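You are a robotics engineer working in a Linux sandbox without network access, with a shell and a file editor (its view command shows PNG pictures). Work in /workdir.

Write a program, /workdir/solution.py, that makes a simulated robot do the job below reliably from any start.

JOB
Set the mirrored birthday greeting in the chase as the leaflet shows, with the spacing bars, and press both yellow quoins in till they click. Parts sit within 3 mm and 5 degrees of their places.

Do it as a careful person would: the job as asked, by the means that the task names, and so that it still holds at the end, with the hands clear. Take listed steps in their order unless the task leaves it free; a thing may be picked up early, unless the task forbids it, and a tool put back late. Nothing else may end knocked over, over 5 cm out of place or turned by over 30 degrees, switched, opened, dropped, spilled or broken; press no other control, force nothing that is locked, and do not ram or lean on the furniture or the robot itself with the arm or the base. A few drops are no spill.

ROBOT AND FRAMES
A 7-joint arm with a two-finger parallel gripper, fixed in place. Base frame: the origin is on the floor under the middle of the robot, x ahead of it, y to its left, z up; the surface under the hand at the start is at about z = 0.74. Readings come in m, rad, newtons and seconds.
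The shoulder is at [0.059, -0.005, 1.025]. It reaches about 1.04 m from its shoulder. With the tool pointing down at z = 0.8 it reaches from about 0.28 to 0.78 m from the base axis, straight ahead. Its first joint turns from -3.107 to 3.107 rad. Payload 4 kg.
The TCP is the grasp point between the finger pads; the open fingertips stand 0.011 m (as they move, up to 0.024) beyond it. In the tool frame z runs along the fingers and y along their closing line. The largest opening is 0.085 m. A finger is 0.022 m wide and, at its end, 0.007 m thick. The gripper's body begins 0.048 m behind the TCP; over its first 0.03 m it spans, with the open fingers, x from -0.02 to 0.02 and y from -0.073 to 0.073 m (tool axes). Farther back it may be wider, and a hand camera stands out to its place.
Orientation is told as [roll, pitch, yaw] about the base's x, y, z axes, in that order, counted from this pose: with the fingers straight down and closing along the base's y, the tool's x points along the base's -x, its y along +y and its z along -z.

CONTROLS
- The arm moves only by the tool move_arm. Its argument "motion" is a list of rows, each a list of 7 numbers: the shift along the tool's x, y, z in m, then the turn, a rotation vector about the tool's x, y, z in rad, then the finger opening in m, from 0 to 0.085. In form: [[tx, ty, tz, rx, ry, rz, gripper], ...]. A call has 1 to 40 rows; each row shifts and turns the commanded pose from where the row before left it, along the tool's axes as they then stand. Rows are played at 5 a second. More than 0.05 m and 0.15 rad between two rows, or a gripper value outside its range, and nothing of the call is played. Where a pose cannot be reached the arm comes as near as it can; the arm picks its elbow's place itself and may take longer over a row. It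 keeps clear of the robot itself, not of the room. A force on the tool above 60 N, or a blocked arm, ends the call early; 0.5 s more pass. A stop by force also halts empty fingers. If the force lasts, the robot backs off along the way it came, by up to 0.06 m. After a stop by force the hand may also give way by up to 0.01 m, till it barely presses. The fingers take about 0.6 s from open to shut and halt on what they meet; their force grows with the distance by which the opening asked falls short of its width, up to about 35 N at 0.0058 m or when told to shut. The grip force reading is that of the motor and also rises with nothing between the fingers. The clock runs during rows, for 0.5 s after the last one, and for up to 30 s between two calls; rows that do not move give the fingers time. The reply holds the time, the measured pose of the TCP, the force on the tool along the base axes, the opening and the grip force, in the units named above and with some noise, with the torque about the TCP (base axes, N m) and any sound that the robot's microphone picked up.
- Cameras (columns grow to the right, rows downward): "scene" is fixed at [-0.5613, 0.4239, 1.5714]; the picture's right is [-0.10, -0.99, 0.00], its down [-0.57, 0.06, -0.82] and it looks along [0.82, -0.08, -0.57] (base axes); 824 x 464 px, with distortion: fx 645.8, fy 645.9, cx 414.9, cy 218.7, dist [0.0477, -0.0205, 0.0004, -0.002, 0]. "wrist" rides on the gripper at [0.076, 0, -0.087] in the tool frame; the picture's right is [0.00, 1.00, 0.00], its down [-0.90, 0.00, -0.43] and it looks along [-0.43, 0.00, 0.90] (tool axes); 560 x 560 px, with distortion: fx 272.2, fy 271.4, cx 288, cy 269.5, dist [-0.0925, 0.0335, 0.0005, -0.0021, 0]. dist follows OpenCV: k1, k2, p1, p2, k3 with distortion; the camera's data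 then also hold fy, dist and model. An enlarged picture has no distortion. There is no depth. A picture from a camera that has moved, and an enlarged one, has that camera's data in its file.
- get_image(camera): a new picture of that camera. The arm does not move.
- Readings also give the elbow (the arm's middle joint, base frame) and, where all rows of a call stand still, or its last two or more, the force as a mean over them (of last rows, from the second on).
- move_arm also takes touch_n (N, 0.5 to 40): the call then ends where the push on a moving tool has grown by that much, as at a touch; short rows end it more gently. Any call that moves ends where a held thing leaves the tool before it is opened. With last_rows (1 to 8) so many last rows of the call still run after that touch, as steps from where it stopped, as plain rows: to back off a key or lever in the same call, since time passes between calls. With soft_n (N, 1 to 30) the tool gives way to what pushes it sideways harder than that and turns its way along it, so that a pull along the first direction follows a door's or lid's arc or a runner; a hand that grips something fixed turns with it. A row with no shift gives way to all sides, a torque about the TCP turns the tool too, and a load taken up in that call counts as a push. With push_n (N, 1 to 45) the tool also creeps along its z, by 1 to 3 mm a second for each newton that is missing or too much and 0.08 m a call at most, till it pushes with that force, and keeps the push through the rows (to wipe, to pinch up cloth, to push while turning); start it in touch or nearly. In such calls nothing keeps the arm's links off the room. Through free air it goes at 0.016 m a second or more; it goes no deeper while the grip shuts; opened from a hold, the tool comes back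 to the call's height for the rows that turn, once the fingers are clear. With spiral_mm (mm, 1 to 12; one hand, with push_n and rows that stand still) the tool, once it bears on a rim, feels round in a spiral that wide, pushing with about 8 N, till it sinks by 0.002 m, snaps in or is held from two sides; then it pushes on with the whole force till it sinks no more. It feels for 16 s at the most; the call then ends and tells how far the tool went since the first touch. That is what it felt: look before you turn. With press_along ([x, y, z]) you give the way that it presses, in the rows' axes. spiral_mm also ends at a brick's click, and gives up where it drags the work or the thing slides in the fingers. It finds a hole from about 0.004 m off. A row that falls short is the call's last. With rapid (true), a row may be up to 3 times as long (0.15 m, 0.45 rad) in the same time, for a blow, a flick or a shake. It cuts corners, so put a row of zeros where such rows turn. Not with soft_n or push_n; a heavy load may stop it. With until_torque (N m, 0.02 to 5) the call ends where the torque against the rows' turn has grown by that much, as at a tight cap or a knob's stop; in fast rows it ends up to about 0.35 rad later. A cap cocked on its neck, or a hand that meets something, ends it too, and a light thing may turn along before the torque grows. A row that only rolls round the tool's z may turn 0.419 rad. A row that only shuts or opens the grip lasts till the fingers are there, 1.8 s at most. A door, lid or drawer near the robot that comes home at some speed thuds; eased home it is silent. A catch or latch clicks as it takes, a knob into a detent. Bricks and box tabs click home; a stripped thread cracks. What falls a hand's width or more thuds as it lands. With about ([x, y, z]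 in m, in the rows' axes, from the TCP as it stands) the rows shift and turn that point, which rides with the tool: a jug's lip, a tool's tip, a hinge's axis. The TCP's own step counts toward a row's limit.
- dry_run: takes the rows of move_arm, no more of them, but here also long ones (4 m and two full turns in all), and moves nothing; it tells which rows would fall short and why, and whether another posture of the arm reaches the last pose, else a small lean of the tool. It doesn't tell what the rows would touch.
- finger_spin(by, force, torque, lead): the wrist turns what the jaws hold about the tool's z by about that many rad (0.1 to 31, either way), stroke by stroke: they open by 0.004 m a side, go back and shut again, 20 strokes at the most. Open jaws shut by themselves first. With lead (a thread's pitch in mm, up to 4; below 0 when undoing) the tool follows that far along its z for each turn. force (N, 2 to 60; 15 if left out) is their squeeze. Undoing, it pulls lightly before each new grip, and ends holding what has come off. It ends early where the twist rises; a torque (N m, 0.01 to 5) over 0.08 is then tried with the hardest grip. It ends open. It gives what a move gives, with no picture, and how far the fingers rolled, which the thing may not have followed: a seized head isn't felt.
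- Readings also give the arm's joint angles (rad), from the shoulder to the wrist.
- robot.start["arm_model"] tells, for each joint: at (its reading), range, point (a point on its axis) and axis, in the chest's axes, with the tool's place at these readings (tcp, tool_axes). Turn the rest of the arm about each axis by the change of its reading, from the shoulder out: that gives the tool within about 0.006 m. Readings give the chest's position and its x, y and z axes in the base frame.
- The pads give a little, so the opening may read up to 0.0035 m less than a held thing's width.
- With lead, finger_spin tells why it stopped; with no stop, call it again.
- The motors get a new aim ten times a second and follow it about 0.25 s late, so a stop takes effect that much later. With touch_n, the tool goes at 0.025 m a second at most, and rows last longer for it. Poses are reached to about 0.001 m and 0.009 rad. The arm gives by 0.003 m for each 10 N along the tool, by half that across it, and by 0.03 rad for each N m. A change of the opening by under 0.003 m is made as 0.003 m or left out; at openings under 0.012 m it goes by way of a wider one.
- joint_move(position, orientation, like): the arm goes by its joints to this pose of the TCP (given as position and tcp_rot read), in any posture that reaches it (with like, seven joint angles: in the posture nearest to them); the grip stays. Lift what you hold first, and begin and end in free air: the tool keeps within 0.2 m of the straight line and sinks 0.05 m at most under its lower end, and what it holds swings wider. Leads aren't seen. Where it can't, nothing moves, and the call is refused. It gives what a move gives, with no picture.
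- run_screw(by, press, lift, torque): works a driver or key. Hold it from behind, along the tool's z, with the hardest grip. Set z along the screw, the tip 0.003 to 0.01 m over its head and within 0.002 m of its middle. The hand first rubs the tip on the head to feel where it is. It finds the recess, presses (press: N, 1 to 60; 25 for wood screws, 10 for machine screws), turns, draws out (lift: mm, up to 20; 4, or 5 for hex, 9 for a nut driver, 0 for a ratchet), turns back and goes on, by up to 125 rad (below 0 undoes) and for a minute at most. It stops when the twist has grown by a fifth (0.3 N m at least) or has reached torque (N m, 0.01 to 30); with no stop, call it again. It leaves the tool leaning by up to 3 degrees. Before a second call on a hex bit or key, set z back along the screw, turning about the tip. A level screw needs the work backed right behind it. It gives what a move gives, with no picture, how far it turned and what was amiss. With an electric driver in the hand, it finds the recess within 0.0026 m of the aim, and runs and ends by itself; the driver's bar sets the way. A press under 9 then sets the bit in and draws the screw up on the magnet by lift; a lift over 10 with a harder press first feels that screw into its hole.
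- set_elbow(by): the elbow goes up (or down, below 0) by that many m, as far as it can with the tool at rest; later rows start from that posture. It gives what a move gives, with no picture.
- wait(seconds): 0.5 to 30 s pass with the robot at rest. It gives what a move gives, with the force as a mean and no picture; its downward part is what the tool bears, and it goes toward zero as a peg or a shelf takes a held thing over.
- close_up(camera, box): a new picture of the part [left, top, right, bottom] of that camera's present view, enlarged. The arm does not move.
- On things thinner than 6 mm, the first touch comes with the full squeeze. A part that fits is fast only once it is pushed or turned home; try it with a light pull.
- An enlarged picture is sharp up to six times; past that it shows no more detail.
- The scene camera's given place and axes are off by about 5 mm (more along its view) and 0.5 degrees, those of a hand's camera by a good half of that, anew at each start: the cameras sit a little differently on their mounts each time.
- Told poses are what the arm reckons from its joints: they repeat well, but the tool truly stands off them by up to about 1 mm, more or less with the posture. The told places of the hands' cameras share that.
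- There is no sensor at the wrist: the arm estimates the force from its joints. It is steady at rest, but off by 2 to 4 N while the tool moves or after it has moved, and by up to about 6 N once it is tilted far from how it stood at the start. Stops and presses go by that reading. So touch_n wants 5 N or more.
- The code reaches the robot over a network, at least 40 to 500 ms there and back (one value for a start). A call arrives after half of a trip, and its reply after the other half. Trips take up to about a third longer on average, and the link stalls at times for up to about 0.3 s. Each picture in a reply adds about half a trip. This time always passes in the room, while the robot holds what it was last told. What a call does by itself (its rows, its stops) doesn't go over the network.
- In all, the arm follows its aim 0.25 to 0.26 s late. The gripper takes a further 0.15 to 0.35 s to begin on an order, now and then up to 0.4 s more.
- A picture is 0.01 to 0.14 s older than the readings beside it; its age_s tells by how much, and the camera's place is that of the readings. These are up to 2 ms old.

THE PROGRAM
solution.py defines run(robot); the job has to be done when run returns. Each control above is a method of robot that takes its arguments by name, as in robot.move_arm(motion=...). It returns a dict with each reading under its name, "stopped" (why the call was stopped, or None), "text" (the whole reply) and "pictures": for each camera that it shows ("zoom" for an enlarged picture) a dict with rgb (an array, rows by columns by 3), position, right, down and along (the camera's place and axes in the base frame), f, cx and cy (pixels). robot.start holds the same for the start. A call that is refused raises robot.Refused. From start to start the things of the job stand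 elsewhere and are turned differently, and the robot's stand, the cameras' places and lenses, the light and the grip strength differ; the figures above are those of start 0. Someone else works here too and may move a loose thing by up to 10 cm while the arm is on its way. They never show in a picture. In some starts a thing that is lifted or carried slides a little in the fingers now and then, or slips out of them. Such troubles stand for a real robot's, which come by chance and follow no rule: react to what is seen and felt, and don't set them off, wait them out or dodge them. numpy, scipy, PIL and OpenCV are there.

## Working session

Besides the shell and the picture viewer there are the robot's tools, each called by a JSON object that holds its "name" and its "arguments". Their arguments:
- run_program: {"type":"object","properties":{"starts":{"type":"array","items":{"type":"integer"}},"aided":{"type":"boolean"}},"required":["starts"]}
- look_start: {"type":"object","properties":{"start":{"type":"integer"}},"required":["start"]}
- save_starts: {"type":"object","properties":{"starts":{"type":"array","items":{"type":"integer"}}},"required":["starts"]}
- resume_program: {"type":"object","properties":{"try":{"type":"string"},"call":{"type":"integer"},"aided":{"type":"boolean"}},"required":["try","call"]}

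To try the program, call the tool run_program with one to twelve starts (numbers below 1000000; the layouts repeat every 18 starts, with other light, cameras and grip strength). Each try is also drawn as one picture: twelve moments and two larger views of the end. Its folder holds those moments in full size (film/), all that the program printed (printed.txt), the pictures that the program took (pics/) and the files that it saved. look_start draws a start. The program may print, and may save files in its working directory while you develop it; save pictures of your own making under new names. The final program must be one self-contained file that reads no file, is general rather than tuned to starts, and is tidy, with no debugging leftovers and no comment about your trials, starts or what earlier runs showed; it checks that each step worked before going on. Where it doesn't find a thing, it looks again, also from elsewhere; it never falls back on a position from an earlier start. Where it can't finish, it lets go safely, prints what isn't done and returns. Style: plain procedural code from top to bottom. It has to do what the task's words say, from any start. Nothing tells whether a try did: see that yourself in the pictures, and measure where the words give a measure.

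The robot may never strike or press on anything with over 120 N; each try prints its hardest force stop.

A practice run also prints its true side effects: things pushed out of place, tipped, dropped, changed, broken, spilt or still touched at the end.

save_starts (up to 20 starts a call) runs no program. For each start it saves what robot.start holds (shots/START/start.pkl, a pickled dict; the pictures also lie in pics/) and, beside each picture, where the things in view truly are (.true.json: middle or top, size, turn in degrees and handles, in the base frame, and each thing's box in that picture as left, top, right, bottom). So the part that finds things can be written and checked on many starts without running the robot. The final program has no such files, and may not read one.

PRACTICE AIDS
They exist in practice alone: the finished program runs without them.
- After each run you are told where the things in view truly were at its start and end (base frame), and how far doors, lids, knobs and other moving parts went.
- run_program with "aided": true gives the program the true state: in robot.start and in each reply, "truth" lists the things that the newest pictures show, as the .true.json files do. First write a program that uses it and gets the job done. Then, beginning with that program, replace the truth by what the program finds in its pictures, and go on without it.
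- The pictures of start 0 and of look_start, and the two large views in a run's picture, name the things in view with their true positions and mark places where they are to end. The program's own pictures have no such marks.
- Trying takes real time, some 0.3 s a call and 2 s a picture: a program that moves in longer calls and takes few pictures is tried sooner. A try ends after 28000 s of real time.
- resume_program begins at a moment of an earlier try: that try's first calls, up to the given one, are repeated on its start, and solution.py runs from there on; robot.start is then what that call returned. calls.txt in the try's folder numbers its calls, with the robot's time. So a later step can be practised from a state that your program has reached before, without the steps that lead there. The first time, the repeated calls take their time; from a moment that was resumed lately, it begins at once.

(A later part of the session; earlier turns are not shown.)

```bash
cd /workdir/dev; cat p4_arm.py p5_look.py p6_things.py
```

```text
# ---------------------------------------------------------------- moving the arm

SHOULDER = np.array([0.06, 0.0, 1.025])
UPPER_ARM, FOREARM, HAND = 0.4208, 0.3143, 0.3095
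CLEAR = 0.05  # the hand and its load travel this far over the table


def call(control, **arguments):
    """Runs a control of the arm and takes in its readings.  False if it was refused or stopped."""
    try:
        reply = S["reply"] = getattr(S["robot"], control)(**arguments)
    except S["robot"].Refused as reason:
        print(f"The robot refused {control}: {reason}")
        S["aim"] = S["tool"]
        return False
    S["tool"] = S["aim"] = tool_pose(reply)
    heard = str(reply.get("heard"))  # a quoin snaps as it locks, and pops if it comes free again
    S["locked"] = max(S["locked"] + heard.count("snap") - heard.count("pop"), 0)
    if S["held"] and reply["width"] < S["held"]["width"] - 6 * MM:
        lose_load()
    return not reply["stopped"]


def lose_load():
    """Notes that the load has left the fingers, and where it is likely to lie now."""
    kind, (R, centre) = S["held"]["kind"], joined(S["tool"], S["held"]["pose"])
    print(f"The {name_of(kind)} slipped out of the fingers.")
    S["things"].append({"kind": kind, "pose": (R, centre * [1, 1, 0] + (S["table"] + 0.017) * UP), "merit": SURE})
    S["held"] = None


def tool_pose(reply):
    return Rotation.from_euler("xyz", reply["tcp_rot"]).as_matrix() @ DOWN, np.array(reply["position"], float)


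def tool_axes(heading, lean=(0, 0, 0)):
    return turn(lean) @ about_z(heading) @ DOWN


def heading_of(R):
    q = Rotation.from_matrix(R @ DOWN).as_quat()
    return wrap(2 * np.arctan2(q[2], q[3]))


def lean_of(R):
    return turn_vector(R @ DOWN @ about_z(-heading_of(R)))


def outward(point):
    return unit((point - SHOULDER) * [1, 1, 0])


def bearing(point):
    return np.arctan2(*outward(point)[1::-1])


def wrist_turn(pose, slack=0.0):
    """The angle of the last joint at a pose of the tool, with the elbow up; None if the pose is out of reach."""
    wrist = pose[1] - HAND * pose[0][:, 2] - SHOULDER
    distance, toward = norm(wrist), unit(wrist)
    if distance > 0.727 - slack or norm(wrist[:2]) < 0.22 + slack or distance < 0.3 + slack:
        return None
    along = (UPPER_ARM ** 2 - FOREARM ** 2 + distance ** 2) / (2 * distance)
    forearm = unit(wrist - along * toward - np.sqrt(UPPER_ARM ** 2 - along ** 2) * unit(UP - toward[2] * toward))
    hinge = np.cross(forearm, pose[0][:, 2])
    if not -0.33 + 5 * slack < forearm @ pose[0][:, 2] < 0.96 - 2 * slack or hinge @ np.cross(UP, toward) < 0:
        return None
    return np.arctan2(hinge @ pose[0][:, 0], -hinge @ pose[0][:, 1])


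def awkwardness(pose):
    """A cost that grows as the last joint nears its stop; None if the pose is out of reach."""
    angle = wrist_turn(pose, 0.008)
    return None if angle is None else 0.03 * abs(angle) + 0.4 * ramp(abs(angle), 2.6, 3.1)


def line(start, end, step=0.033, angle=0.14, laps=0):
    """Poses at most a row apart, after the start and up to the end; laps adds full turns about the vertical."""
    heading, leans = heading_of(start[0]), (lean_of(start[0]), lean_of(end[0]))
    swing = wrap(heading_of(end[0]) - heading) + 2 * np.pi * laps
    count = np.ceil(max(1, norm(end[1] - start[1]) / step, (abs(swing) + norm(leans[1] - leans[0])) / angle))
    return [(tool_axes(heading + t * swing, leans[0] + t * (leans[1] - leans[0])), start[1] + t * (end[1] - start[1]))
            for t in np.arange(1, count + 1) / count]


def play(poses, rest=0, **options):
    """Runs the tool through poses.  False if it was stopped, fell short or lost its load."""
    poses, held = list(poses) + [poses[-1]] * rest, S["held"]
    for first in range(0, len(poses), 40):
        batch = poses[first:first + 40]
        rows = [[*map(float, (q - p) @ R), *map(float, turn_vector(R.T @ Q)), float(S["opening"])]
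                for (R, p), (Q, q) in zip([S["aim"]] + batch, batch)]
        if not call("move_arm", motion=rows, **options) or S["held"] is not held or not is_at(batch[-1], 0.01, 0.05):
            return False
        (R, p), (Q, q) = batch[-1], S["tool"]  # rows start from the pose last asked for; the reading only tempers that
        trust = 0.3 + 0.7 * ramp(norm(q - p), 1.5 * MM, 3 * MM)
        S["aim"] = turn(trust * turn_vector(Q @ R.T)) @ R, p + trust * (q - p)
    return True


def is_at(pose, distance, angle):
    return norm(S["tool"][1] - pose[1]) < distance and norm(turn_vector(S["tool"][0].T @ pose[0])) < angle


def move(pose, step=0.033, **options):
    return play(line(S["tool"], pose, step), **options)


def set_fingers(opening):
    S["opening"] = np.clip(opening, 0, OPEN)
    play([S["aim"]], rest=2)
    return S["reply"]["width"]


def clearance(pose, opening, boxes):
    """The least room between the hand and some boxes; its body is given more than its fingers."""
    return (gaps(hand_boxes(pose, opening), boxes).min(1) - 4 * MM * (np.arange(12) > 7)).min()


def moving_boxes(pose):
    held = S["held"]
    if held:
        return hand_boxes(pose, held["width"]) + [body(held["kind"], joined(pose, held["pose"]))]
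    return hand_boxes(pose, S["opening"])


def lifted(pose):
    """The pose, raised till the hand and its load pass over everything that lies on the table."""
    lowest = min(centre[2] - abs(R[2]) @ half for R, centre, half in moving_boxes(pose))
    return shifted(pose, max(0.0, S["table"] + CLEAR - lowest) * UP)


def is_passable(pose, slack=0.0):
    return wrist_turn(pose, slack) is not None and (
        not S["tall"] or gaps(moving_boxes(pose), S["tall"]).min() > 4 * MM + slack)


def best_line(start, end, last_joint):
    """The line between two poses that keeps the last joint best within its range, and that joint's final angle."""
    options = []
    for laps in (0, -1, 1):
        poses = line(start, end, laps=laps)
        angles = [wrist_turn(pose) for pose in poses]
        track = np.unwrap([last_joint] + [angle for angle in angles if angle is not None])
        options.append((max(abs(track[-1]) - 3.05, 0) + 0.05 * abs(track[-1] - track[0]), poses, track[-1]))
    return min(options, key=lambda option: option[0])[1:]


def detours(start, end):
    """Lists of poses to go by.  A load goes low and over a mat; else the hand draws in, away from the leaflet."""
    yield []
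    upright = [(tool_axes(heading_of(R)), p) for R, p in (start, end)]
    for mat in sorted(S["mats"], key=lambda mat: norm(mat[1] - start[1]) + norm(mat[1] - end[1])) if S["held"] else ():
        for share, (first, last) in product((0.0, 0.3, 0.6, 1.0), product(*zip((start, end), upright))):
            yield [shifted(pose, share * (mat[1] - pose[1]) * [1, 1, 0]) for pose in (first, last)]
    for pull in (0.06, 0.14):
        yield [(R, p - pull * outward(p) * ramp(norm((p - SHOULDER)[:2]), 0.25, 0.5)) for R, p in (start, end)]
    yield [(R, SHOULDER + 0.45 * outward(p) + 0.05 * UP) for R, p in upright]


def route(goal):
    """Poses that lead up from the tool, across to the goal past the leaflet, and down to it; None if there are none."""
    start, end = lifted(S["tool"]), lifted(goal)
    for corners in detours(start, end):
        across, last_joint = [start], S["reply"]["joint angles"][6]
        for corner in corners + [end]:
            poses, last_joint = best_line(across[-1], corner, last_joint)
            across += [lifted(pose) for pose in poses]
        if all(is_passable(pose) for pose in across[1:-1]):
            return line(S["tool"], start, 0.015) + across + line(end, goal, 0.02)
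    return None


def travel(goal, rest=0):
    poses, held = route(goal), S["held"]
    if poses is None or not play(poses, rest):
        return False
    _, shoulder, swivel, *_ = S["reply"]["joint angles"]
    if abs(np.sin(swivel) * np.sin(shoulder)) > 0.25:
        call("set_elbow", by=0.3)
    return S["held"] is held


def rise():
    """Draws the hand up between the planes of its pads, till it is clear of the things on the table."""
    return move(shifted(S["tool"], (lifted(S["tool"])[1] - S["tool"][1])[2] * way_up(S["tool"])), 0.008)


def way_up(pose):
    """The steepest direction along the pads, of a length that gains one unit of height."""
    way = UP - pose[0][2, 1] * pose[0][:, 1]
    return way / way[2]


def reach_down(pose, opening):
    """Brings the empty fingers to a pose from above.  False, with the hand drawn back, if they meet something."""
    S["opening"] = opening
    above = shifted(pose, (S["table"] + 0.036 - min(map(bottom, finger_boxes(pose, opening)))) * way_up(pose))
    if above[1][2] < pose[1][2] + 0.012:
        above = shifted(pose, 0.012 * way_up(pose))
    if not travel(above):
        return False
    if abs(S["reply"]["width"] - opening) > MM:
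        set_fingers(opening)
    if move(pose, 3 * MM, touch_n=7):
        return True
    rise()
    return False


# ---------------------------------------------------------------- looking round

def snap(points):
    """An enlarged picture from the hand's camera that frames the points."""
    lens = S["lens"]
    local = (np.array(points) - S["tool"][1]) @ S["tool"][0] - CAMERA_AT
    matrix = np.array([[lens["f"], 0, lens["cx"]], [0, lens["f"], lens["cy"]], [0, 0, 1]])
    pixels = cv2.projectPoints(local @ CAMERA_AXES, np.zeros(3), np.zeros(3), matrix, lens.get("dist"))[0][:, 0]
    size = min(lens["rgb"].shape[:2])
    pixels = np.clip(pixels, 0, size)
    half = max(size / 12, np.ptp(pixels, axis=0).max() / 2)
    middle = np.clip((pixels.min(0) + pixels.max(0)) / 2, half, size - half)
    reply = S["robot"].close_up(camera="wrist", box=[int(round(edge)) for edge in (*middle - half, *middle + half)])
    opening = (S["held"] or S["reply"])["width"]
    return view_of(reply["pictures"]["zoom"], finger_boxes(S["tool"], opening))


def viewpoint(target, distance, heading, side, ahead=0.12, lean=0.0):
    """A pose of the tool whose camera has the target in view, from one side; it leans as far as reach asks for."""
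    axis = np.cross(outward(target), UP)
    for more in sorted(np.arange(-0.5, 0.85, 0.1), key=abs):
        for flip in (1, -1):
            R = tool_axes(heading + np.pi * (flip < 0), (lean + more) * axis)
            pose = R, target - R @ (distance * np.array([-ahead, flip * side, 1]) + CAMERA_AT)
            if is_passable(pose, 0.01) and lifted(pose)[1][2] < pose[1][2] + 0.01:
                return lifted(pose)
    return None


def look(target, span, distance, stations):
    """Pictures of a square round the target, one from each station: the heading and offsets of a viewpoint."""
    views, S["opening"] = [], OPEN
    for station in stations:
        pose = viewpoint(target, distance, *station)
        if pose and travel(pose, rest=2):
            views.append(snap([target + sign * axis * span / 2 for axis in pose[0].T[:2] for sign in (-1, 1)]))
    return views


def pair(heading, side):
    return [(heading, -side), (heading, side)]


def sweep(angles, reach, lean):
    """Wide pictures of the table at some bearings from the robot."""
    views = []
    for angle in angles:
        target = SHOULDER * X + reach * about_z(angle)[:, 0] + S["table"] * UP
        views += look(target, 1.2, 0.48, [(angle + np.pi, 0.0, 0.0, lean)])
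    return views


def overview(reach):
    """Finds the mats, the floor and the leaflet.  Gives the pictures of the table, or none if they show no mat."""
    views = sweep(np.linspace(-1.0, 1.45, 8), reach, 0.4)
    if not views:
        return []
    S["white"] = np.median([table_tint(view) for view in views], axis=0)
    mats = find_mats(views, 0.4 * X + 0.1 * Y, 1.9)
    if not mats:
        return []
    S["mats"], S["floor"] = mats, find_floor(views, 0.4 * X + 0.1 * Y, 1.9)
    beyond = sweep(bearing(between_mats()) + np.linspace(0.45, -0.45, 4), 0.88, 0.8)
    S["tall"] = find_leaflet(views + beyond) or S["tall"]
    return views


def between_mats():
    return np.mean([mat[1] for mat in S["mats"]], axis=0)


def beside(pose):
    """A pose of the chase and others beside it, since a fit can take one edge of a wall for the other."""
    return [shifted(pose, pose[0] @ shift) for shift in level_shifts(0.007, 0.014)]


def find_chase(views, middle, span):
    """Rough poses that the chase may have in a square, the likeliest first."""
    maps = [colour_map(view, "grey", []) for view in views]
    poses = [fit("chase", pose, views, (8, 6, *WIDE), LYING)
             for pose in level_poses("chase", views, maps, middle, span, [S["table"]])]
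    merits = np.array([agreement("chase", pose, views, []) for pose in poses])
    return [poses[index] for index in np.argsort(-merits) if merits[index] > max(0.04, 0.4 * merits.max())]


def feel_level(point, heading):
    """The height of a surface that was seen at a point: as the fingers feel it, if they find it about there."""
    touching = tool_axes(heading), point + fingertip(0.03) * UP
    if not reach_down(shifted(touching, 4 * MM * UP), 0.03):
        return point[2]
    met = not move(shifted(touching, -6 * MM * UP), MM, touch_n=6)
    felt = S["tool"][1][2] - fingertip(S["reply"]["width"])
    rise()
    return felt if met and abs(felt - point[2]) < 2 * MM else point[2]


def gauge(rough):
    """Measures the empty chase, sets the camera's mounting right by it, and takes the height of the table by touch."""
    middle, base = rough[1], bearing(rough[1])
    views = look(middle, 0.28, 0.27, pair(base - 1.2, 0.4) + [(base + np.pi, 0.0, 0.12, 0.5)] + pair(base + 1.2, 0.4))
    if len(views) < 3:
        return False
    for start, spin in product(beside(rough), (0, np.pi)):
        S["chase"] = calibrate((start[0] @ about_z(spin), start[1]), NO_SHIFT, views, ROUGH, UPRIGHT)
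        if match("chase", S["chase"], views) > CHASE_FITS:
            break
    else:
        return False
    heading = work_heading()
    for spin in (np.pi, 0):
        views += look(S["chase"][1], 0.26, 0.17, pair(heading + spin, 0.3))
    seen = calibrate(S["chase"], S["mount"], views, NEAR, UPRIGHT)
    S["table"] = feel_level(seen[1] + (FLOOR - WALL / 2) * UP, heading) - FLOOR
    S["chase"] = calibrate(laid_flat("chase", seen, S["table"]), S["mount"], views, NEAR, LYING)
    S["mats"] = [(R, centre * [1, 1, 0] + (S["table"] + MAT / 2) * UP, half) for R, centre, half in S["mats"]]
    return match("chase", S["chase"], views) > CHASE_FITS


def work_heading():
    """The heading of the tool along the rows that suits the arm and keeps the camera off the leaflet."""
    R, centre = S["chase"]
    options = []
    for heading in np.arctan2(R[1, 0], R[0, 0]) + np.array([0, np.pi]):
        poses = [(tool_axes(heading), centre + R @ [*corner, 0.025]) for corner in oblong(-0.09, 0.09, -0.05, 0.05)]
        costs = [awkwardness(pose) if is_passable(pose, 0.008) else 2 for pose in poses]
        options.append((sum(costs), heading))
    return min(options)[1]


# ---------------------------------------------------------------- keeping track of the parts

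def fixtures():
    return chase_boxes(S["chase"]) + S["mats"]


def obstacles(point, distance, apart=None):
    """The table and the boxes of all else near a point, apart from one thing."""
    table = LEVEL, (S["table"] - 0.1) * UP, np.array([2, 2, 0.1])
    others = bodies(thing for thing in S["things"] if thing is not apart)
    return [table] + near(fixtures() + S["tall"] + others, point, distance)


def in_chase(pose):
    return joined(inverse(S["chase"]), pose)


def is_over_chase(point):
    return all(abs((point - S["chase"][1]) @ S["chase"][0])[:2] < SHAPES["chase"]["half"][:2])


def is_on_table(point):
    """Whether a point is over the part of the table that the job takes up."""
    return bool(near(fixtures(), point, 0.17)) and norm((S["floor"] - point)[:, :2]).min(initial=1) > 5 * MM


def follow_chase(pose):
    """Takes a new pose of the chase; what lies in it goes along."""
    change = joined(pose, inverse(S["chase"]))
    for thing in S["things"]:
        if is_over_chase(thing["pose"][1]):
            thing["pose"] = joined(change, thing["pose"])
    S["chase"] = pose


def laid_flat(kind, pose, level):
    R, centre = pose
    upward = np.argmax(abs(R[2]))
    return (turn_between(R[:, upward] * np.sign(R[2, upward]), UP) @ R,
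            centre * [1, 1, 0] + (level + SHAPES[kind]["half"][upward]) * UP)


def refitted(thing, kinds, views, span):
    """A thing as new views show it.  In the chase it most likely lies flat on the floor."""
    kind, pose = thing["kind"], thing["pose"]
    boxes = fixtures() + bodies(other for other in S["things"] if other is not thing)
    hemmed_in = all(near(boxes, pose[1] + side * 0.012 * pose[0][:, 1], MM) for side in (-1, 1))
    if kind == "brown bar" and hemmed_in and misfit(kind, pose, views, boxes) < 0.35:
        return thing  # deep between the rows its colour shows, but hardly its edges
    free = appraised(kind, pose, views, WIDE, boxes)
    if is_over_chase(pose[1]):
        starts = [laid_flat(kind, start, S["table"] + FLOOR) for start in (pose, free["pose"])]
        flat = best_of(appraised(kind, start, views, NEAR, boxes, LYING) for start in starts)
        if flat["merit"] > max(free["merit"] - 0.08, 0.4):
            return dict(flat, merit=flat["merit"] + 0.2)
        clearest = best_of(appraised(kind, starts[0], [view], NEAR, boxes, LYING) for view in views)
        if clearest["merit"] > max(free["merit"] + 0.15, 0.6):
            return clearest  # glare on the floor spoils the other views
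    elif span > 1.5 * thing.get("span", span) and free["merit"] > 0.3 and norm(free["pose"][1] - pose[1]) < 5 * MM:
        return thing  # it hasn't moved, and was seen better before
    return dict(reconsidered(free, kinds, views, boxes) if free["merit"] > 0.1 else free, span=span)


def lying_on_top(views, middle, span):
    """Missing parts that lie on the walls of the chase or on what is set, where a search easily passes them over."""
    found, levels = [], S["table"] + np.array([WALL, FLOOR + 0.023])
    for colour in COLOURS:
        kinds = [kind for kind in KIT if SHAPES[kind]["colour"] == colour]
        alike = bodies(thing for thing in S["things"] if thing["kind"] in kinds and thing["merit"] > 0.35)
        others = bodies(thing for thing in S["things"] if thing["kind"] not in kinds)
        if len(alike) < len(kinds):
            found += search(kinds, views, middle, span, levels, fixtures() + others, alike)
    return [thing for thing in found if thing["merit"] > 0.35 and is_over_chase(thing["pose"][1])]


def overlooked(views):
    """Wooden parts at places that were worked on and seem empty, since they were hidden for a while or misread."""
    found = []
    for slot, holder in zip(S["slots"], holders()):
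        kind, pose = slot["kind"], joined(S["chase"], (LEVEL, slot["place"]))
        if slot["steps"] and not holder and SHAPES[kind]["colour"] in ("wood", "brown"):
            others = [box for box in bodies(S["things"]) if not overlaps(kind, pose, [box])]
            found.append(appraised(kind, pose, views, WIDE, fixtures() + others, LYING))
    return [dict(thing, merit=thing["merit"] + 0.2) for thing in found if thing["merit"] > 0.3]


def clear_of(things, others):
    return [thing for thing in things if not overlaps(thing["kind"], thing["pose"], bodies(others), 4 * MM)]


def revise(views, middle, span):
    """Brings the list of things up to date with some views of a square."""
    if len(views) < 2:
        return
    at_chase, kept, again = is_over_chase(middle), [], []
    kinds = [kind for kind, holder in zip(KIT, holders()) if at_chase or not holder]
    for thing in S["things"]:
        centre = thing["pose"][1]
        seen = (in_view(thing["kind"], thing["pose"], views) > 0.7 and abs(centre - middle)[:2].max() < span / 2
                and is_over_chase(centre) <= at_chase)
        (again if seen else kept).append(refitted(thing, kinds, views, span) if seen else thing)
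    sure = list(filter(is_sure, again))
    kept = clear_of(kept, sure)
    kinds = [kind for kind in kinds if "bar" not in kind
             or not any(thing["kind"] == kind and thing["merit"] > 0.4 for thing in kept + sure)]
    levels = S["table"] + np.array([FLOOR, FLOOR + 0.023] if at_chase else [0, MAT])
    again += search(kinds, views, middle, span, levels, fixtures(), bodies(kept + sure))
    again = [thing for thing in again if is_sure(thing) or is_on_table(thing["pose"][1])]
    S["things"] = kept + without_clashes(again, fixtures() + S["tall"] + bodies(kept))
    if at_chase:
        found = overlooked(views)
        S["things"] = clear_of(S["things"], found) + found
        S["things"] += without_clashes(lying_on_top(views, middle, span), fixtures() + bodies(S["things"]))


def scan(middle, span):
    base = bearing(middle)
    stations = pair(base - np.pi / 2, 0.3) * int(span > 0.4) + pair(base + np.pi, 0.3)[::-1]
    revise(look(middle, span, 0.9 * span, stations), middle, span)


def examine(lead):
    """Looks closely at where a thing should be, from more sides while its face is in doubt.  Gives what lies there."""
    (R, centre), shape = lead["pose"], SHAPES[lead["kind"]]
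    along = R[:, int(lead["kind"] == "red bar")]
    heading = bearing(centre) + np.pi + wrap(2 * (np.arctan2(along[1], along[0]) - bearing(centre))) / 2
    span, views = 0.1 + 2 * shape["half"].max(), []
    for stations in (pair(heading, 0.42), pair(heading + np.pi / 2, 0.7), pair(heading, 0.8)):
        views += look(centre, span, 0.1 + 0.62 * span, stations)
        revise(views, centre, span)
        there = [thing for thing in S["things"]
                 if SHAPES[thing["kind"]]["colour"] == shape["colour"] and norm(thing["pose"][1] - centre) < span / 5]
        if not there:
            scan(centre, span + 0.2)
            return None
        thing = min(there, key=lambda thing: norm(thing["pose"][1] - centre))
        facing = [unit(view["pose"][1] - centre) @ thing["pose"][0][:, 2] for view in views]
        if len(views) > 1 and is_sure(thing) and (max(facing) > 0.45 or "bar" in thing["kind"]):
            return thing
    return thing if len(views) > 1 and thing["merit"] > 0.35 else None


def search_areas():
    """Squares that cover the table round the mats and the chase: wide ones first, then closer ones."""
    middles, close = [mat[1] for mat in S["mats"]] + [S["chase"][1]], []
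    for shift in level_shifts(0.18):
        close += [point for middle in middles for point in [middle + shift] if is_on_table(point)
                  and not near(S["tall"], point, MM) and all(norm(point - other) > 0.12 for other in close)]
    return [(middle, 0.56) for middle in middles[:-1]] + [(middle, 0.3) for middle in close]


def may_be(thing, kind):
    """Whether a thing is of a kind, or is a block that has to be turned up to be read."""
    unread = thing["kind"] in TYPE and turns_left(thing["kind"], thing["pose"][0]) > 0
    return thing["kind"] == kind or kind in TYPE and unread


def promise(thing, kind):
    """How much a thing is worth a close look for a kind: first those taken for it, then the blocks most in doubt."""
    if thing["kind"] == kind:
        return 1 + thing["merit"]
    in_doubt = may_be(thing, kind) or kind in TYPE and thing["kind"] in TYPE and thing["merit"] < 0.68
    return 1 - abs(thing["merit"] - 0.48) if in_doubt and thing["merit"] > 0.33 else 0


def find(kind):
    """A loose part that may be of this kind, just seen from close by; None if there is none on the table."""
    examined = []
    for area in [None] + search_areas():
        if area:
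            scan(*area)
        for _ in KIT:
            leads = [thing for thing in loose_things()
                     if promise(thing, kind) and all(norm(thing["pose"][1] - point) > 8 * MM for point in examined)]
            if not leads:
                break
            lead = max(leads, key=lambda thing: promise(thing, kind))
            examined.append(lead["pose"][1])
            thing = examine(lead)
            if thing and may_be(thing, kind):
                return thing
    return None


def inspect_chase():
    """Measures the chase and what lies in it.  False if the chase isn't to be found."""
    for _ in range(3):
        middle, boxes = S["chase"][1], bodies(S["things"])
        views = look(middle, 0.27, 0.25, pair(work_heading(), 0.3))
        fits = (fit("chase", start, views, WIDE, LYING, boxes) for start in beside(S["chase"]))
        pose = len(views) > 1 and next((pose for pose in fits if match("chase", pose, views, boxes) > CHASE_FITS), None)
        if pose:
            follow_chase(pose)
            before, S["filled"] = list(S["things"]), max(S["filled"], count_filled())
            revise(views, pose[1], 0.27)
            if count_filled() < S["filled"]:
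                S["things"] = before
                revise(views + look(pose[1], 0.27, 0.25, pair(work_heading() + np.pi, 0.3)), pose[1], 0.27)
            S["filled"] = max(S["filled"], count_filled())
            return True
        for pose in find_chase(look(middle, 0.5, 0.45, pair(bearing(middle) + np.pi, 0.3)), middle, 0.5)[:1]:
            follow_chase(pose)
    return False
```

```bash
cd /workdir/dev; cat p7_grip.py
```

```text
# ---------------------------------------------------------------- taking a part and laying it aside

def turns_left(kind, R):
    """How many quarter turns a part is from lying the right way up."""
    return round(1 - max(R[2] @ twin[:, 2] for twin in SHAPES[kind]["same"]))


def grips(kind, pose):
    """Ways to hold a part, the most natural first: a cost, the pose of the tool, and the load that it then has."""
    half, upward, found = SHAPES[kind]["half"], np.argmax(abs(pose[0][2])), []
    top = np.sign(pose[0][2, upward]) * LEVEL[upward]
    for across, sign, pitch in product(range(3), (1, -1), either_way(0.26, 0.52, 0.79, 1.05)):
        if across == upward or half[across] > 0.03:
            continue
        relief = SHAPES[kind]["relief"] * (across == 2)
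        along, width, y = 3 - upward - across, 2 * half[across] + relief, sign * LEVEL[across]
        z = turn(pitch * y) @ -top
        axes = np.c_[np.cross(y, z), y, z]
        for offset, depth in product(either_way(0.004, 0.02, 0.038), np.array([10, 8, 6.5, 5, 3, 1.5, 0, -1.4]) * MM):
            tip = (half[upward] - depth) * top + offset * LEVEL[along] + relief / 2 * UP
            bite = depth + 0.009 * abs(np.sin(pitch))
            if abs(offset) > half[along] - 3 * MM or bite < 4.9 * MM:
                continue
            grip = axes, tip - fingertip(width) * z
            load = inverse(grip)
            end_hidden = "bar" in kind and not 0.018 < load[1][0] + half[along] * np.cos(pitch) < 0.105
            cost = (0.5 * abs(pitch) + (3 if kind == "silver bar" else 0.3) * abs(offset) / half[along]
                    + 60 * max(0.01 - bite, 0) + 0.6 * end_hidden + 0.3 * (width > 0.04))
            found += [(cost + 2 * abs(roll), grip, tip, roll * LEVEL[along],
                       {"kind": kind, "pose": load, "width": width, "askew": abs(roll)})
                      for roll in either_way(0.15, 0.3, 0.4)]
    for cost, grip, tip, roll, held in sorted(found, key=lambda option: option[0]):
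        yield cost, joined(pose, joined((turn(roll), tip - turn(roll) @ tip), grip)), held


def best_grip(thing, use):
    """The pose, opening and load of the best grip on a thing for which use(load) has a plan; None if there is none."""
    boxes, own = obstacles(thing["pose"][1], 0.25, thing), [body(thing["kind"], thing["pose"])]
    least, best = np.inf, None
    for cost, pose, held in grips(thing["kind"], thing["pose"]):
        if cost > least:
            break
        strain = awkwardness(pose)
        if strain is None or wrist_turn(shifted(pose, 0.05 * UP), 3 * MM) is None:
            continue
        shut = clearance(pose, held["width"], boxes)
        if shut < MM:
            continue
        room, opening = max((min(shut, clearance(pose, held["width"] + spare, boxes + own)) + spare / 100,
                             held["width"] + spare) for spare in (0.018, 0.012, 0.006))
        cost += strain + 0.5 * ramp(room, 5 * MM, MM) + 0.3 * sum(
            norm(pose[1] - p) < 8 * MM and norm(turn_vector(R.T @ pose[0])) < 0.1 for R, p in S["missed"])
        plan = room > MM and cost < least and use(held)
        if plan and cost + plan[0] < least:
            least, best = cost + plan[0], (pose, opening, held)
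    return best


def is_rolled(held, width):
    """Whether the width of a bar between the fingers shows that it lies on another face than it seemed to."""
    other = 2 * np.sort(SHAPES[held["kind"]]["half"])[:2].sum() - held["width"]
    return "bar" in held["kind"] and abs(width - other) < abs(width - held["width"]) - 0.5 * MM


def pick(thing, pose, opening, held):
    """Takes a thing and lifts it.  False, with the hand empty, if it wasn't there or didn't lie as expected."""
    if reach_down(pose, opening):
        width = set_fingers(0)
        rolled = is_rolled(held, width)
        if not rolled and -4.5 * MM < width - held["width"] < 2 * MM + 0.014 * held["askew"]:
            S["things"] = [other for other in S["things"] if other is not thing]
            S["held"] = held
            rise()
            return bool(S["held"])
        set_fingers(opening)
        rise()
        if rolled:
            quarter = turn(np.pi / 2 * LEVEL[np.argmax(SHAPES[held["kind"]]["half"])])
            thing["pose"] = thing["pose"][0] @ quarter, thing["pose"][1]
            return False
    print(f"The grip on the {name_of(held['kind'])} missed.")
    S["missed"].append(pose)
    return False


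def load_view():
    kind, pose = S["held"]["kind"], joined(S["tool"], S["held"]["pose"])
    return snap(corners_of((*pose, SHAPES[kind]["half"] + 0.025)))


def check_load(view):
    """Measures how the load sits in the fingers.  False if the picture doesn't show it clearly."""
    held, tool = S["held"], S["tool"]
    kind, pose = held["kind"], joined(tool, held["pose"])
    boxes = near(fixtures() + bodies(S["things"]), pose[1], 0.12)
    held_by = stiffness([0.01, 0.001, 0.003, 0.005, 0.15, 0.02], tool[0])
    tip, fits = fingertip(held["width"]) * UP, []
    for pitch, shift in product(either_way(0.07, 0.2, 0.4), either_way(0.006, 0.012)):
        slid = joined((turn(pitch * Y), tip - turn(pitch * Y) @ tip + shift * X), held["pose"])
        fitted = fit(kind, joined(tool, slid), [view], WIDE if fits else WIDE[4:], held_by, boxes)
        doubt = 0.3 * ramp(roughness(kind, fitted, [view], boxes), 0.2, 0.5) + 0.04 * bool(pitch or shift)
        fits.append((agreement(kind, fitted, [view], boxes) - doubt, fitted))
        if fits[-1][0] > 0.7 and "bar" not in kind:
            break
    merit, pose = max(fits, key=lambda option: option[0])
    if merit > 0.3:
        held["pose"] = joined(inverse(tool), pose)
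    return merit > 0.3


def check_load_turned():
    """The same with the hand turned, for when glare washes out the load's colour."""
    R, point = S["tool"]
    turned = [(tool_axes(heading_of(R) + spin), point + 0.02 * UP) for spin in (1.0, -1.0)]
    return any(S["held"] and is_passable(pose, 0.008) and travel(pose, rest=1) and check_load(load_view())
               for pose in turned)


def free_spots(but):
    """Points on the mats with their costs, the freest and handiest first."""
    others, spots = bodies(S["things"]) + S["tall"], []
    for (R, centre, half), x, y in product(S["mats"], *[np.linspace(-1, 1, 7)] * 2):
        point = centre + R @ ((half - [0.03, 0.03, 0]) * [x, y, 1])
        crowding = sum(0.15 * len(near(others, point, distance)) for distance in (0.03, 0.05, 0.08))
        stretch = abs(norm((point - SHOULDER)[:2]) - 0.56)
        if all(norm(point - other) > 0.04 for other in but):
            spots.append((crowding + 2 * stretch + 0.5 * norm(point - S["tool"][1]), point))
    return sorted(spots, key=lambda spot: spot[0])


def releases(held, turns):
    """Poses over a spot from which a load settles that many quarter turns from the right way up; with their falls.

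    A bar can't be turned about its length between the fingers, so it is let go tipped, and topples the rest of the
    way.  A block that has swivelled in the fingers may be let go on an edge.
    """
    kind, half, grip = held["kind"], SHAPES[held["kind"]]["half"], inverse(held["pose"])
    table, topples = [(LEVEL, -0.1 * UP, np.array([1, 1, 0.1]))], "bar" in kind
    tips = either_way(0.75) if topples else either_way(0.12, 0.24) if held is S["held"] else [0]
    for tip, up in product(tips, (*LEVEL, *-LEVEL)):
        flat = turn_between(up, UP) if up[2] >= 0 else turn(np.pi * X)
        R, toppling = flat @ turn(tip * (LEVEL[np.argmax(half)] if topples else grip[0][:, 1])), topples and tip != 0
        if turns_left(kind, flat) == turns and abs(flat[2]) @ half < 0.02 and (R @ grip[0])[2, 2] < -0.4:
            lying = R, abs(R[2]) @ half * UP
            room = clearance(joined(lying, grip), held["width"] + (0.003 if toppling else 0.008), table)
            if toppling or room > MM:
                fall = max(0.5 * MM - room, 0) + 6 * MM * S["topples"] * toppling
                yield shifted(lying, fall * UP), fall


def rest_for(held, turns, spots):
    """A cost, a pose of the tool and a spot for laying a load down that many quarter turns from the right way up.

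    A part on its side is best laid facing across the arm, since the wrist can lean that way for the next turn.
    """
    kind, grip = held["kind"], inverse(held["pose"])
    for (lying, fall), (cost, spot) in product(releases(held, turns), spots[:25]):
        boxes = [box for box in obstacles(spot, 0.25) if box[1][2] + box[2][2] > spot[2] + MM]
        parts = [joined((about_z(step * np.pi / 6), spot), lying) for step in range(12)]
        strains = [(strain + 0.7 * abs(part[0][:, 2] @ outward(spot)), step) for step, part in enumerate(parts)
                   for strain in [awkwardness(joined(part, grip))] if strain is not None]
        for strain, step in sorted(strains):
            pose = joined(parts[step], grip)
            if (wrist_turn(shifted(pose, 0.05 * UP), 5 * MM) is not None and is_on_mat(body(kind, parts[step]))
                    and (not boxes or not overlaps(kind, parts[step], boxes, -8 * MM)
                         and clearance(pose, held["width"] + 0.012, boxes) > 2 * MM)):
                return 0.3 * (cost - spots[0][0]) + strain + 200 * fall, pose, spot
    return None


def is_on_mat(box):
    return any((abs((corners_of(box) - centre) @ R)[:, :2] < half[:2] - 4 * MM).all() for R, centre, half in S["mats"])


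def let_go(level):
    """Opens the fingers as far as there is room, so that the load settles on a level, and draws them up."""
    held, S["held"] = S["held"], None
    pose = joined(S["tool"], held["pose"])
    boxes = obstacles(pose[1], 0.15)
    spares = [spare for spare in (0.012, 0.007) if clearance(S["tool"], held["width"] + spare, boxes) > 0.5 * MM]
    set_fingers(held["width"] + max(spares, default=0.003))
    S["things"].append({"kind": held["kind"], "pose": laid_flat(held["kind"], pose, level), "merit": SURE})
    S["topples"] += "bar" in held["kind"] and abs(pose[0][2]).max() < 0.85
    rise()


def lay_aside():
    """Lays the load on a free spot of a mat, as nearly the right way up as the grip allows."""
    blocked = []
    while S["held"]:
        check_load(load_view())
        spots = free_spots(blocked)
        plan = next(filter(None, (rest_for(S["held"], turns, spots) for turns in range(3))), None)
        if plan and len(blocked) < 4:
            blocked.append(plan[2])
            if not travel(shifted(plan[1], 0.03 * UP)):
                continue
            move(shifted(plan[1], -2.5 * MM * UP), 2 * MM, touch_n=6)
            if S["tool"][1][2] > plan[1][1][2] + 5 * MM:
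                rise()
                continue
        else:
            move(shifted(S["tool"], (S["table"] - min(map(bottom, moving_boxes(S["tool"])))) * UP), 2 * MM, touch_n=6)
        if S["held"]:
            let_go(S["table"] + MAT)


def take(thing, use):
    """Picks a thing up for a use, or else so that it can be laid down better.  None if no grip is free."""
    for _ in range(2):  # the fingers may find that it lies otherwise than it looked
        pose, spots = thing["pose"], free_spots([])
        turns = turns_left(thing["kind"], pose[0])
        uses = [use] * bool(use and not turns) + [
            lambda held, left=left: rest_for(held, left, spots) for left in range(max(turns - 1, 0), turns + 1)]
        grip = next(filter(None, (best_grip(thing, use) for use in uses)), None)
        taken = grip and pick(thing, *grip)
        if thing["pose"] is pose:
            break
    return taken
```

```bash
cd /workdir/dev; cat p8_set.py p9_run.py
```

```text
# ---------------------------------------------------------------- setting the forme

# Where a part is lowered into the chase, from its place, to leave room for the fingers; and the step by which
# that spot is varied when the part doesn't go in.  In mm.
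ENTRY = {"brown bar": ((-5, -17), (-1, -1)), "red bar": ((1.1, -19), (-0.6, 0)), "silver bar": ((1, -15), (0.8, 0)),
         "quoin": ((0, -0.5), (0, 0.4)), **dict.fromkeys(TYPE, ((-7, -12), (-1.5, -1)))}
# A part that fits closely is led in along one side of its gap: that side, the tilt toward it, and the height
# of the part's leading edge over the floor while it moves up to that side.
GUIDE = {"red bar": (X, 0.0, 0.0175), "silver bar": (X, 0.07, 0.009), "quoin": (-Y, 0.3, 0.0115)}
# How far a part may stay short of its place: at first, after several pushes, and once it can't be pushed any more.
SNUG, LOOSE, LIMIT = 0.7 * MM, 2.2 * MM, 3 * MM


def forme():
    """The parts in the leaflet's order: the middle of each in the chase, and the ways in which it is pushed there."""
    slots = []

    def add(kinds, right, top, ways):
        for kind in kinds:
            half = SHAPES[kind]["half"]
            place = np.array([right * MM, top * MM, FLOOR - SHAPES["chase"]["half"][2]]) + half * [-1, -1, 1]
            slots.append({"kind": kind, "place": place, "ways": ways, "play": SNUG, "steps": 0, "presses": 0})
            right -= 2 * half[0] / MM

    add(ROWS[0], 98.5, 57.6, (Y, X))
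    add(["brown bar"], 98.5, 21.6, (Y, X))
    add(ROWS[1], 98.5, 9.6, (Y, X))
    add(["red bar"], -81.6, 57.6, (Y,))
    add(["silver bar"], 97.5, -26.4, (Y,))
    add(["quoin"], 70, -41.1, (X, -X))
    add(["quoin"], -22, -41.1, (X, -X))
    return slots


def offsets(thing, slot):
    """How far the corners of a thing are from those of a place, in the axes of the chase."""
    (R, centre), shape = in_chase(thing["pose"]), SHAPES[slot["kind"]]
    twins = shape["same"] + [about_z(np.pi)] * (slot["kind"] == "H")
    R = max((R @ twin for twin in twins), key=np.trace)
    return corners_of((R, centre, shape["half"])) - corners_of((LEVEL, slot["place"], shape["half"]))


def holders():
    """For each place, the part that lies flat at it or at its entry (a quoin: in the gap); None where there is none."""
    found = []
    for slot in S["slots"]:
        along = 0.06 * X * (slot["kind"] == "quoin")
        options = [(abs(off).max(), index) for index, thing in enumerate(S["things"])
                   if thing["kind"] == slot["kind"] and not any(thing is other for other in found)
                   for off in [offsets(thing, slot)]
                   if (off + along > [-0.016, -0.028, -0.003]).all() and (off - along < [0.008, 0.004, 0.003]).all()
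                   and np.ptp(off, axis=0).max() < 0.011 + 0.09 * SHAPES[slot["kind"]]["half"].max()]
        found.append(S["things"][min(options)[1]] if options else None)
    return found


def count_filled():
    return sum(map(bool, holders()))


def loose_things():
    placed = holders()
    return [thing for thing in S["things"] if not any(thing is other for other in placed)]


def way_in(held, seated, drop):
    """Poses of the tool from over the chase down to a drop above the pose that would seat the load on the floor."""
    way, tilt, height = GUIDE.get(held["kind"], (0 * X, 0.0, drop))
    half, ahead, level = SHAPES[held["kind"]]["half"], S["chase"][0] @ way, shifted(seated, height * UP)
    rim = joined(seated, held["pose"])[1] + abs(half @ way) * ahead + (WALL - FLOOR - half[2]) * UP
    lean = turn(tilt * np.cross(UP, ahead))
    leaning = joined((lean, rim - lean @ rim), level)
    apart = shifted(leaning, -2.5 * MM * ahead)
    return [shifted(apart, (0.027 - height) * UP), apart, leaning, level, shifted(seated, drop * UP)]


def can_let_go(pose, width, boxes):
    return all(clearance(pose, width + spare, boxes) > 0.6 * MM for spare in (3 * MM, 0))


def entry_for(slot, held, attempt=0):
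    """A cost and the way in for a load at the entry to a place, as deep as the fingers can go; else None."""
    entry, step = np.array(ENTRY[slot["kind"]]) * MM
    middle = slot["place"] + [*(entry + attempt * step), 0]
    boxes, options = obstacles(joined(S["chase"], (LEVEL, middle))[1], 0.2), []
    for twin in SHAPES[slot["kind"]]["same"] if held["askew"] < 0.2 else ():
        seated = joined(S["chase"], joined((twin, middle), inverse(held["pose"])))
        strain = awkwardness(seated) if seated[0][2, 2] < -0.8 else None
        centred = joined(seated, (LEVEL, held["pose"][1] * Y))
        drops = list(takewhile(lambda drop: can_let_go(shifted(centred, drop * UP), held["width"], boxes),
                               np.r_[9.5:5:-0.5, 4.5:0:-1] * MM if strain is not None else ()))
        poses = drops and way_in(held, seated, drops[-1])
        if poses and awkwardness(poses[0]) is not None and clearance(poses[1], held["width"], boxes) > 0:
            lined_up = held is S["held"] and is_at(poses[0], 0.03, 0.6)
            options.append((strain + 50 * drops[-1] - lined_up, poses))
    return min(options, key=lambda option: option[0], default=None)


def line_up(slot, attempt):
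    """Brings the load over its entry, by a picture that shows both it and the chase.  Gives the way in, or None."""
    plan, measured = entry_for(slot, S["held"], attempt), False
    for _ in range(4):
        if not plan or not travel(plan[1][0], rest=1):
            return None
        view, boxes = load_view(), bodies(S["things"]) + moving_boxes(S["tool"])[-1:]
        measured = check_load(view) or measured or check_load_turned()
        chase = fit("chase", S["chase"], [view], NEAR, stiffness([MM, MM, 1e-5, 1e-4, 1e-4, 0.003]), boxes)
        if not measured or match("chase", chase, [view], boxes) < 0.3:
            return None
        follow_chase(chase)
        plan = entry_for(slot, S["held"], attempt)
        if plan and is_at(plan[1][0], 5 * MM, 0.05):
            return move(plan[1][0]) and plan[1]
    return None


def enter(slot):
    """Lowers the load into the chase at the entry to its place and lets go.  False if it doesn't go in."""
    held = S["held"]
    for attempt in either_way(1, 2):
        poses = line_up(slot, attempt)
        if not poses:
            return False
        play([pose for a, b in zip(poses, poses[1:]) if norm(b[1] - a[1]) > 0.1 * MM
              for pose in line(a, b, 2 * MM, 0.04)], touch_n=9)
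        if S["held"] and "bar" in held["kind"]:
            check_load(load_view())
        if not S["held"]:
            return False
        corners = corners_of(body(held["kind"], joined(S["tool"], held["pose"]), False))
        underside = np.sort(corners[:, 2])[:4] - S["table"]
        if underside.max() < WALL - 2 * MM and underside.mean() < WALL - 3 * MM:
            let_go(S["table"] + FLOOR)
            return True
        print(f"The {name_of(held['kind'])} caught on its way in.")
        if not rise():
            return False
    return False


def push_for(thing, slot, way):
    """A push of a part toward its place: the opening, first pose and stroke of the fingers, and the part's gain."""
    half, overshoot = SHAPES[slot["kind"]]["half"], 0.8 * MM * (slot["kind"] != "quoin")
    length, ahead = max((slot["place"] - in_chase(thing["pose"])[1]) @ way, 0), S["chase"][0] @ way
    rear = thing["pose"][1] * [1, 1, 0] - abs(half @ way) * ahead + (S["table"] + FLOOR) * UP
    boxes, own = obstacles(rear, 0.2, thing), [body(thing["kind"], thing["pose"])]
    heading, least, best = work_heading(), np.inf, None
    spins, openings, shorts = (0, 0.5, -0.5, 1), (0, 0.055), (0, 0.007)
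    heights = 0.004, 0.0095, 0.0147 if slot["kind"] == "quoin" else 0.0165
    options = [(0.2 * abs(spin) + 2 * opening + 15 * height + 25 * abs(side) + 100 * short,
                spin, opening, height, side, short)
               for spin, opening, height, short in product(spins, openings, heights, shorts)
               for side in either_way(0.002, 0.004, 0.007) if short + 2 * MM < length or not short]
    for cost, spin, opening, height, side, short in sorted(options):
        R = tool_axes(heading + spin * np.pi)
        edge_on, bite = abs(R[:, 0] @ ahead) > 0.7, 2 * half[2] - height
        front = 0.011 if edge_on else opening / 2 + PAD
        touching = R, rear - front * ahead + side * np.cross(UP, ahead) + (height + fingertip(opening)) * UP
        strain = awkwardness(touching)
        if (cost > least or strain is None or bite < 2 * MM or (opening if edge_on else bite > 5 * MM)
                or clearance(shifted(touching, (length - (short or 1.5 * MM)) * ahead), opening, boxes) < 0.4 * MM):
            continue
        for gap in np.array([0.6, 1, 1.5, 2.5, 4]) * MM:
            first = shifted(touching, -gap * ahead)
            room = min(clearance(first, opening, boxes), gaps(finger_boxes(first, opening)[:2], own).min())
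            total = cost + strain + 0.5 * ramp(room, 2.2 * MM, 0.4 * MM)
            if room > 0.4 * MM and total < least:
                least, best = total, (opening, first, (gap + length - (short or -overshoot)) * ahead, length - short)
    return best


def drag_from(thing, shift):
    """A pose of the closed fingertips over the top of a thing, with room to draw it by a level shift; else None."""
    R, centre, half = body(thing["kind"], thing["pose"])
    boxes, upward = obstacles(centre, 0.25, thing), np.argmax(abs(R[2]))
    over = centre + (half[upward] / abs(R[2, upward]) + fingertip(0) + 2 * MM) * UP
    along = (R * half)[:, np.argmax(half * (np.arange(3) != upward))]
    heading, across = np.arctan2(along[1], along[0]), unit(np.cross(UP, along))
    shares = either_way(0.4, 0.7) if abs(unit(shift) @ unit(along)) > 0.95 else [0]
    for share, side, spins in product(shares, either_way(0.003, 0.006, 0.009), ((0, 1), (0.5, -0.5))):
        options = []
        for spin in spins:
            first = tool_axes(heading + spin * np.pi), over + share * along + side * across
            ends = [shifted(first, part * shift - 2 * MM * UP) for part in (0, 1)]
            if all(awkwardness(pose) is not None and clearance(pose, 0, boxes) > 0 for pose in ends):
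                options.append((awkwardness(ends[0]), first))
        if options:
            return min(options, key=lambda option: option[0])[1]
    return None


def drag_for(thing, slot, way):
    """The same as a push, for a drag on a long bar: lengthwise to its place, across till there is room for a push."""
    length = (slot["place"] - in_chase(thing["pose"])[1]) @ way - 7 * MM * way[1]
    stroke = length * S["chase"][0] @ way
    first = SHAPES[slot["kind"]]["half"][0] > 0.05 and length > MM + 2 * MM * way[0] and drag_from(thing, stroke)
    return (0, first, stroke, length) if first else None


def slide(opening, first, stroke, bearing_down=0.0):
    """Makes a level stroke with the fingertips: a push from the side, or a drag that bears down on a top."""
    if not reach_down(first, opening):
        return False
    if bearing_down:
        move(shifted(first, -6 * MM * UP), MM, touch_n=6)
        first = shifted(S["tool"], -bearing_down * UP)
    last = shifted(first, stroke)
    back = last if bearing_down else shifted(last, -min(norm(stroke), 4 * MM) * unit(stroke))
    play([first] + line(first, last, 2 * MM) + [last, last, back])
    rise()
    return True


def shortfall(thing, slot, way):
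    return -(offsets(thing, slot) @ way).min()


def push_home(thing, slot):
    """Pushes a part against its neighbours, in each way in which it is short.  False if there is no room."""
    tried = False
    for way in slot["ways"]:
        if shortfall(thing, slot, way) <= slot["play"]:
            continue
        push = push_for(thing, slot, way)
        plan = push or drag_for(thing, slot, way)
        if not plan:
            continue
        tried, (opening, first, stroke, gain) = True, plan
        if not slide(opening, first, stroke, 0.0 if push else (1.5 + 0.3 * slot["steps"]) * MM):
            return True
        R, centre = in_chase(thing["pose"])
        thing["pose"] = joined(S["chase"], (max(QUARTER_TURNS, key=lambda Q: np.trace(Q.T @ R)), centre + gain * way))
        if shortfall(thing, slot, way) > LOOSE:
            return True
    slot["play"] = min(slot["play"] + 0.3 * MM, LOOSE) if tried else LIMIT
    return tried


def can_work_at(pose):
    return wrist_turn(pose, 0.009) is not None and all(clearance(pose, 0.02, [box]) > 0 for box in S["tall"])


def is_handy(chase):
    """Whether the hand can work all over a chase that lies so, and lean out over a far wall with a quoin."""
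    R, centre = chase
    heading, lean = np.arctan2(R[1, 0], R[0, 0]), GUIDE["quoin"][1] * R[:, 0] * (R[:, 1] @ outward(centre) < 0)
    work = [(corner, 0 * lean) for corner in oblong(-0.105, 0.09, -0.05, 0.045)]
    work += [((x, -0.057), lean) for x in (-0.046, 0.046)]
    return all(any(can_work_at((tool_axes(heading + spin, leaning), centre + R @ [*point, height]))
                   for spin in (0, np.pi)) for (point, leaning), height in product(work, (0.025, 0.06)))


def draw_chase():
    """Slides a chase that lies out of easy reach to the nearest handy spot, by the inside of its leading wall."""
    R, centre = S["chase"]
    boxes = S["mats"] + S["tall"] + bodies(thing for thing in S["things"] if not is_over_chase(thing["pose"][1]))
    for distance, angle in product(np.arange(0.02, 0.125, 0.01), either_way(*np.arange(0.3, 3.1, 0.3))):
        way = about_z(angle) @ -outward(centre)
        inside = centre + way / (abs(way @ R[:, :2]) / (INSIDE - 0.015)).max()
        first = tool_axes(work_heading()), inside + fingertip(0) * UP
        if (all(is_handy(shifted(S["chase"], (distance - spare) * way)) for spare in (0, 0.012))
                and not any(overlaps("chase", (R, centre + share * distance * way), boxes, MM) for share in (0.5, 1))
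                and clearance(first, 0, obstacles(inside, 0.2)) > MM):
            if reach_down(first, 0):
                last = shifted(first, (distance + 4 * MM) * way + 4 * MM * UP)
                play(line(first, last, 3 * MM) + [last, shifted(last, -6 * MM * way)], touch_n=35)
                rise()
                follow_chase(shifted(S["chase"], distance * way))
            return True
    return False


def needs_press(slot):
    """Whether a quoin is yet to lock.  Where it is in doubt which one hasn't, they are pressed in turn."""
    presses = [other["presses"] for other, thing in zip(S["slots"], holders()) if thing and other["kind"] == "quoin"]
    return slot["kind"] == "quoin" and S["locked"] < len(presses) and slot["presses"] == min(presses)


def press(thing, slot):
    """Presses on a quoin, harder and harder, till it clicks."""
    top, locked = thing["pose"][1] + SHAPES["quoin"]["half"][2] * UP, S["locked"]
    if reach_down((tool_axes(work_heading()), top + (fingertip(0) + 1.5 * MM) * UP), 0):
        for force in (15, 30, 45):
            if S["locked"] <= locked:
                call("move_arm", motion=[[0.0] * 7] * 10, push_n=force)
        rise()
    slot["presses"] += 1
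    if S["locked"] > locked:
        slot["play"] = LIMIT


def is_home(thing, slot):
    return bool(thing) and all(shortfall(thing, slot, way) <= slot["play"] for way in slot["ways"])


def unfinished():
    """The places that are not done, each with the part that lies at it."""
    return [(slot, thing) for slot, thing in zip(S["slots"], holders())
            if not is_home(thing, slot) or needs_press(slot)]


def neighbours(thing):
    """The loose parts that may be in the way of a grip on a thing, the nearest first."""
    others = [other for other in loose_things() if other is not thing and other["merit"] > 0.4]
    apart = gaps(bodies([thing]), bodies(others))[0] if others else []
    return [others[index] for index in np.argsort(apart) if apart[index] < 0.04]


def roomier_spots(thing):
    """Level shifts that a thing is free to make and that would leave more room to grip it, the best first."""
    kind, pose = thing["kind"], thing["pose"]
    foot = bottom(body(kind, pose)) + 3 * MM
    boxes = [box for box in obstacles(pose[1], 0.25, thing) if 2 * box[1][2] - bottom(box) > foot]
    plain = [(grip, held["width"] + 8 * MM) for cost, grip, held in grips(kind, pose)
             if cost < 1 and not held["askew"] and awkwardness(grip) is not None][:40]

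    def apart(shift):
        return gaps([body(kind, shifted(pose, shift), False)], boxes).min()

    def worth(shift):
        room = max(clearance(shifted(grip, shift), opening, boxes) for grip, opening in plain)
        return min(room, 5 * MM) - 0.03 * norm(shift)

    if not boxes or not plain:
        return []
    level, least = pose[0][:, np.argmin(abs(pose[0][2]))] * [1, 1, 0], min(apart(0 * UP), MM) - MM
    rays = [np.outer(np.arange(4, 41, 4) * MM, about_z(step * np.pi / 8) @ level) for step in range(16)]
    free = [shift for ray in rays for shift in takewhile(lambda shift: apart(shift) > least, ray)]
    gains = np.array([worth(shift) for shift in free]) - worth(0 * UP)
    return [free[index] for index in np.argsort(-gains) if gains[index] > MM]


def nudge(thing):
    """Drags a part that is too hemmed in for a grip to where it has more room.  False if there is no way to."""
    for shift in roomier_spots(thing):
        first = drag_from(thing, shift)
        if first:
            if slide(0, first, shift, 1.5 * MM):
                thing["pose"] = shifted(thing["pose"], shift)
            return True
    return False


def fill(slot):
    """Clears a stray part out of the chase, or else fetches the part for a place.  False if there is no way to."""
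    strays = [other for other in loose_things() if is_over_chase(other["pose"][1])]
    thing = examine(strays[0]) if strays else find(slot["kind"])
    if not thing or not any(thing is other for other in loose_things()):
        return bool(strays or thing)
    wanted = thing["kind"] == slot["kind"]
    taken = take(thing, wanted and (lambda held: entry_for(slot, held)))
    if taken and wanted and enter(slot):
        slot["play"] = LOOSE - MM if slot["kind"] == "quoin" else SNUG
    for other in neighbours(thing):
        if taken is None:
            taken = take(other, None)
    lay_aside()
    return taken is not None or nudge(thing)


# ---------------------------------------------------------------- the job

def get_ready():
    """Brings the elbow up, and finds the chase, the mats, the leaflet and the parts."""
    first, elbow_up = SHOULDER + 0.42 * about_z(-1.0)[:, 0] + 0.1 * UP, [-1.0, 0.2, 0, 1.5, 0, 1.4, 0]
    call("joint_move", position=first.tolist(), orientation=[0.0, 0.0, np.pi - 1.0], like=elbow_up)
    for reach, span in ((0.62, 0.55), (0.52, 0.8), (0.7, 1.1)):
        S["mount"], S["tall"] = NO_SHIFT, []
        views = overview(reach)
        if views and any(gauge(rough) for rough in find_chase(views, between_mats(), span)[:4]):
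            for mat in S["mats"]:
                scan(mat[1], 0.56)
            return inspect_chase()
    return False


def next_step():
    """Works on the first place that needs it, and looks at the outcome.  False when there is no more to do."""
    if unfinished() and S["draws"] < 4 and not is_handy(S["chase"]) and draw_chase():
        S["draws"] += 1
        return inspect_chase()
    for slot, thing in unfinished():
        if slot["steps"] > 14:
            return False
        if not thing and not fill(slot):
            slot["steps"] += 4
            overview(0.62)
        if thing and not push_home(thing, slot):
            if not needs_press(slot):
                continue
            press(thing, slot)
        slot["steps"] += 1
        return inspect_chase()
    return False


def run(robot):
    S.update(robot=robot, reply=robot.start, tool=tool_pose(robot.start), aim=tool_pose(robot.start),
             lens=robot.start["pictures"]["wrist"], opening=OPEN, held=None, table=0.74, tall=[], things=[],
             slots=forme(), missed=[], filled=0, locked=0, topples=0, draws=0)
    if not get_ready():
        print("Not done: the chase and the mats were not found, so nothing is set.")
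        return
    while next_step():
        pass
    rise()
    left = ", ".join(name_of(slot["kind"]) for slot, _ in unfinished())
    print(f"Not done: {left}." if left else "The forme is set and both quoins have clicked.")
```

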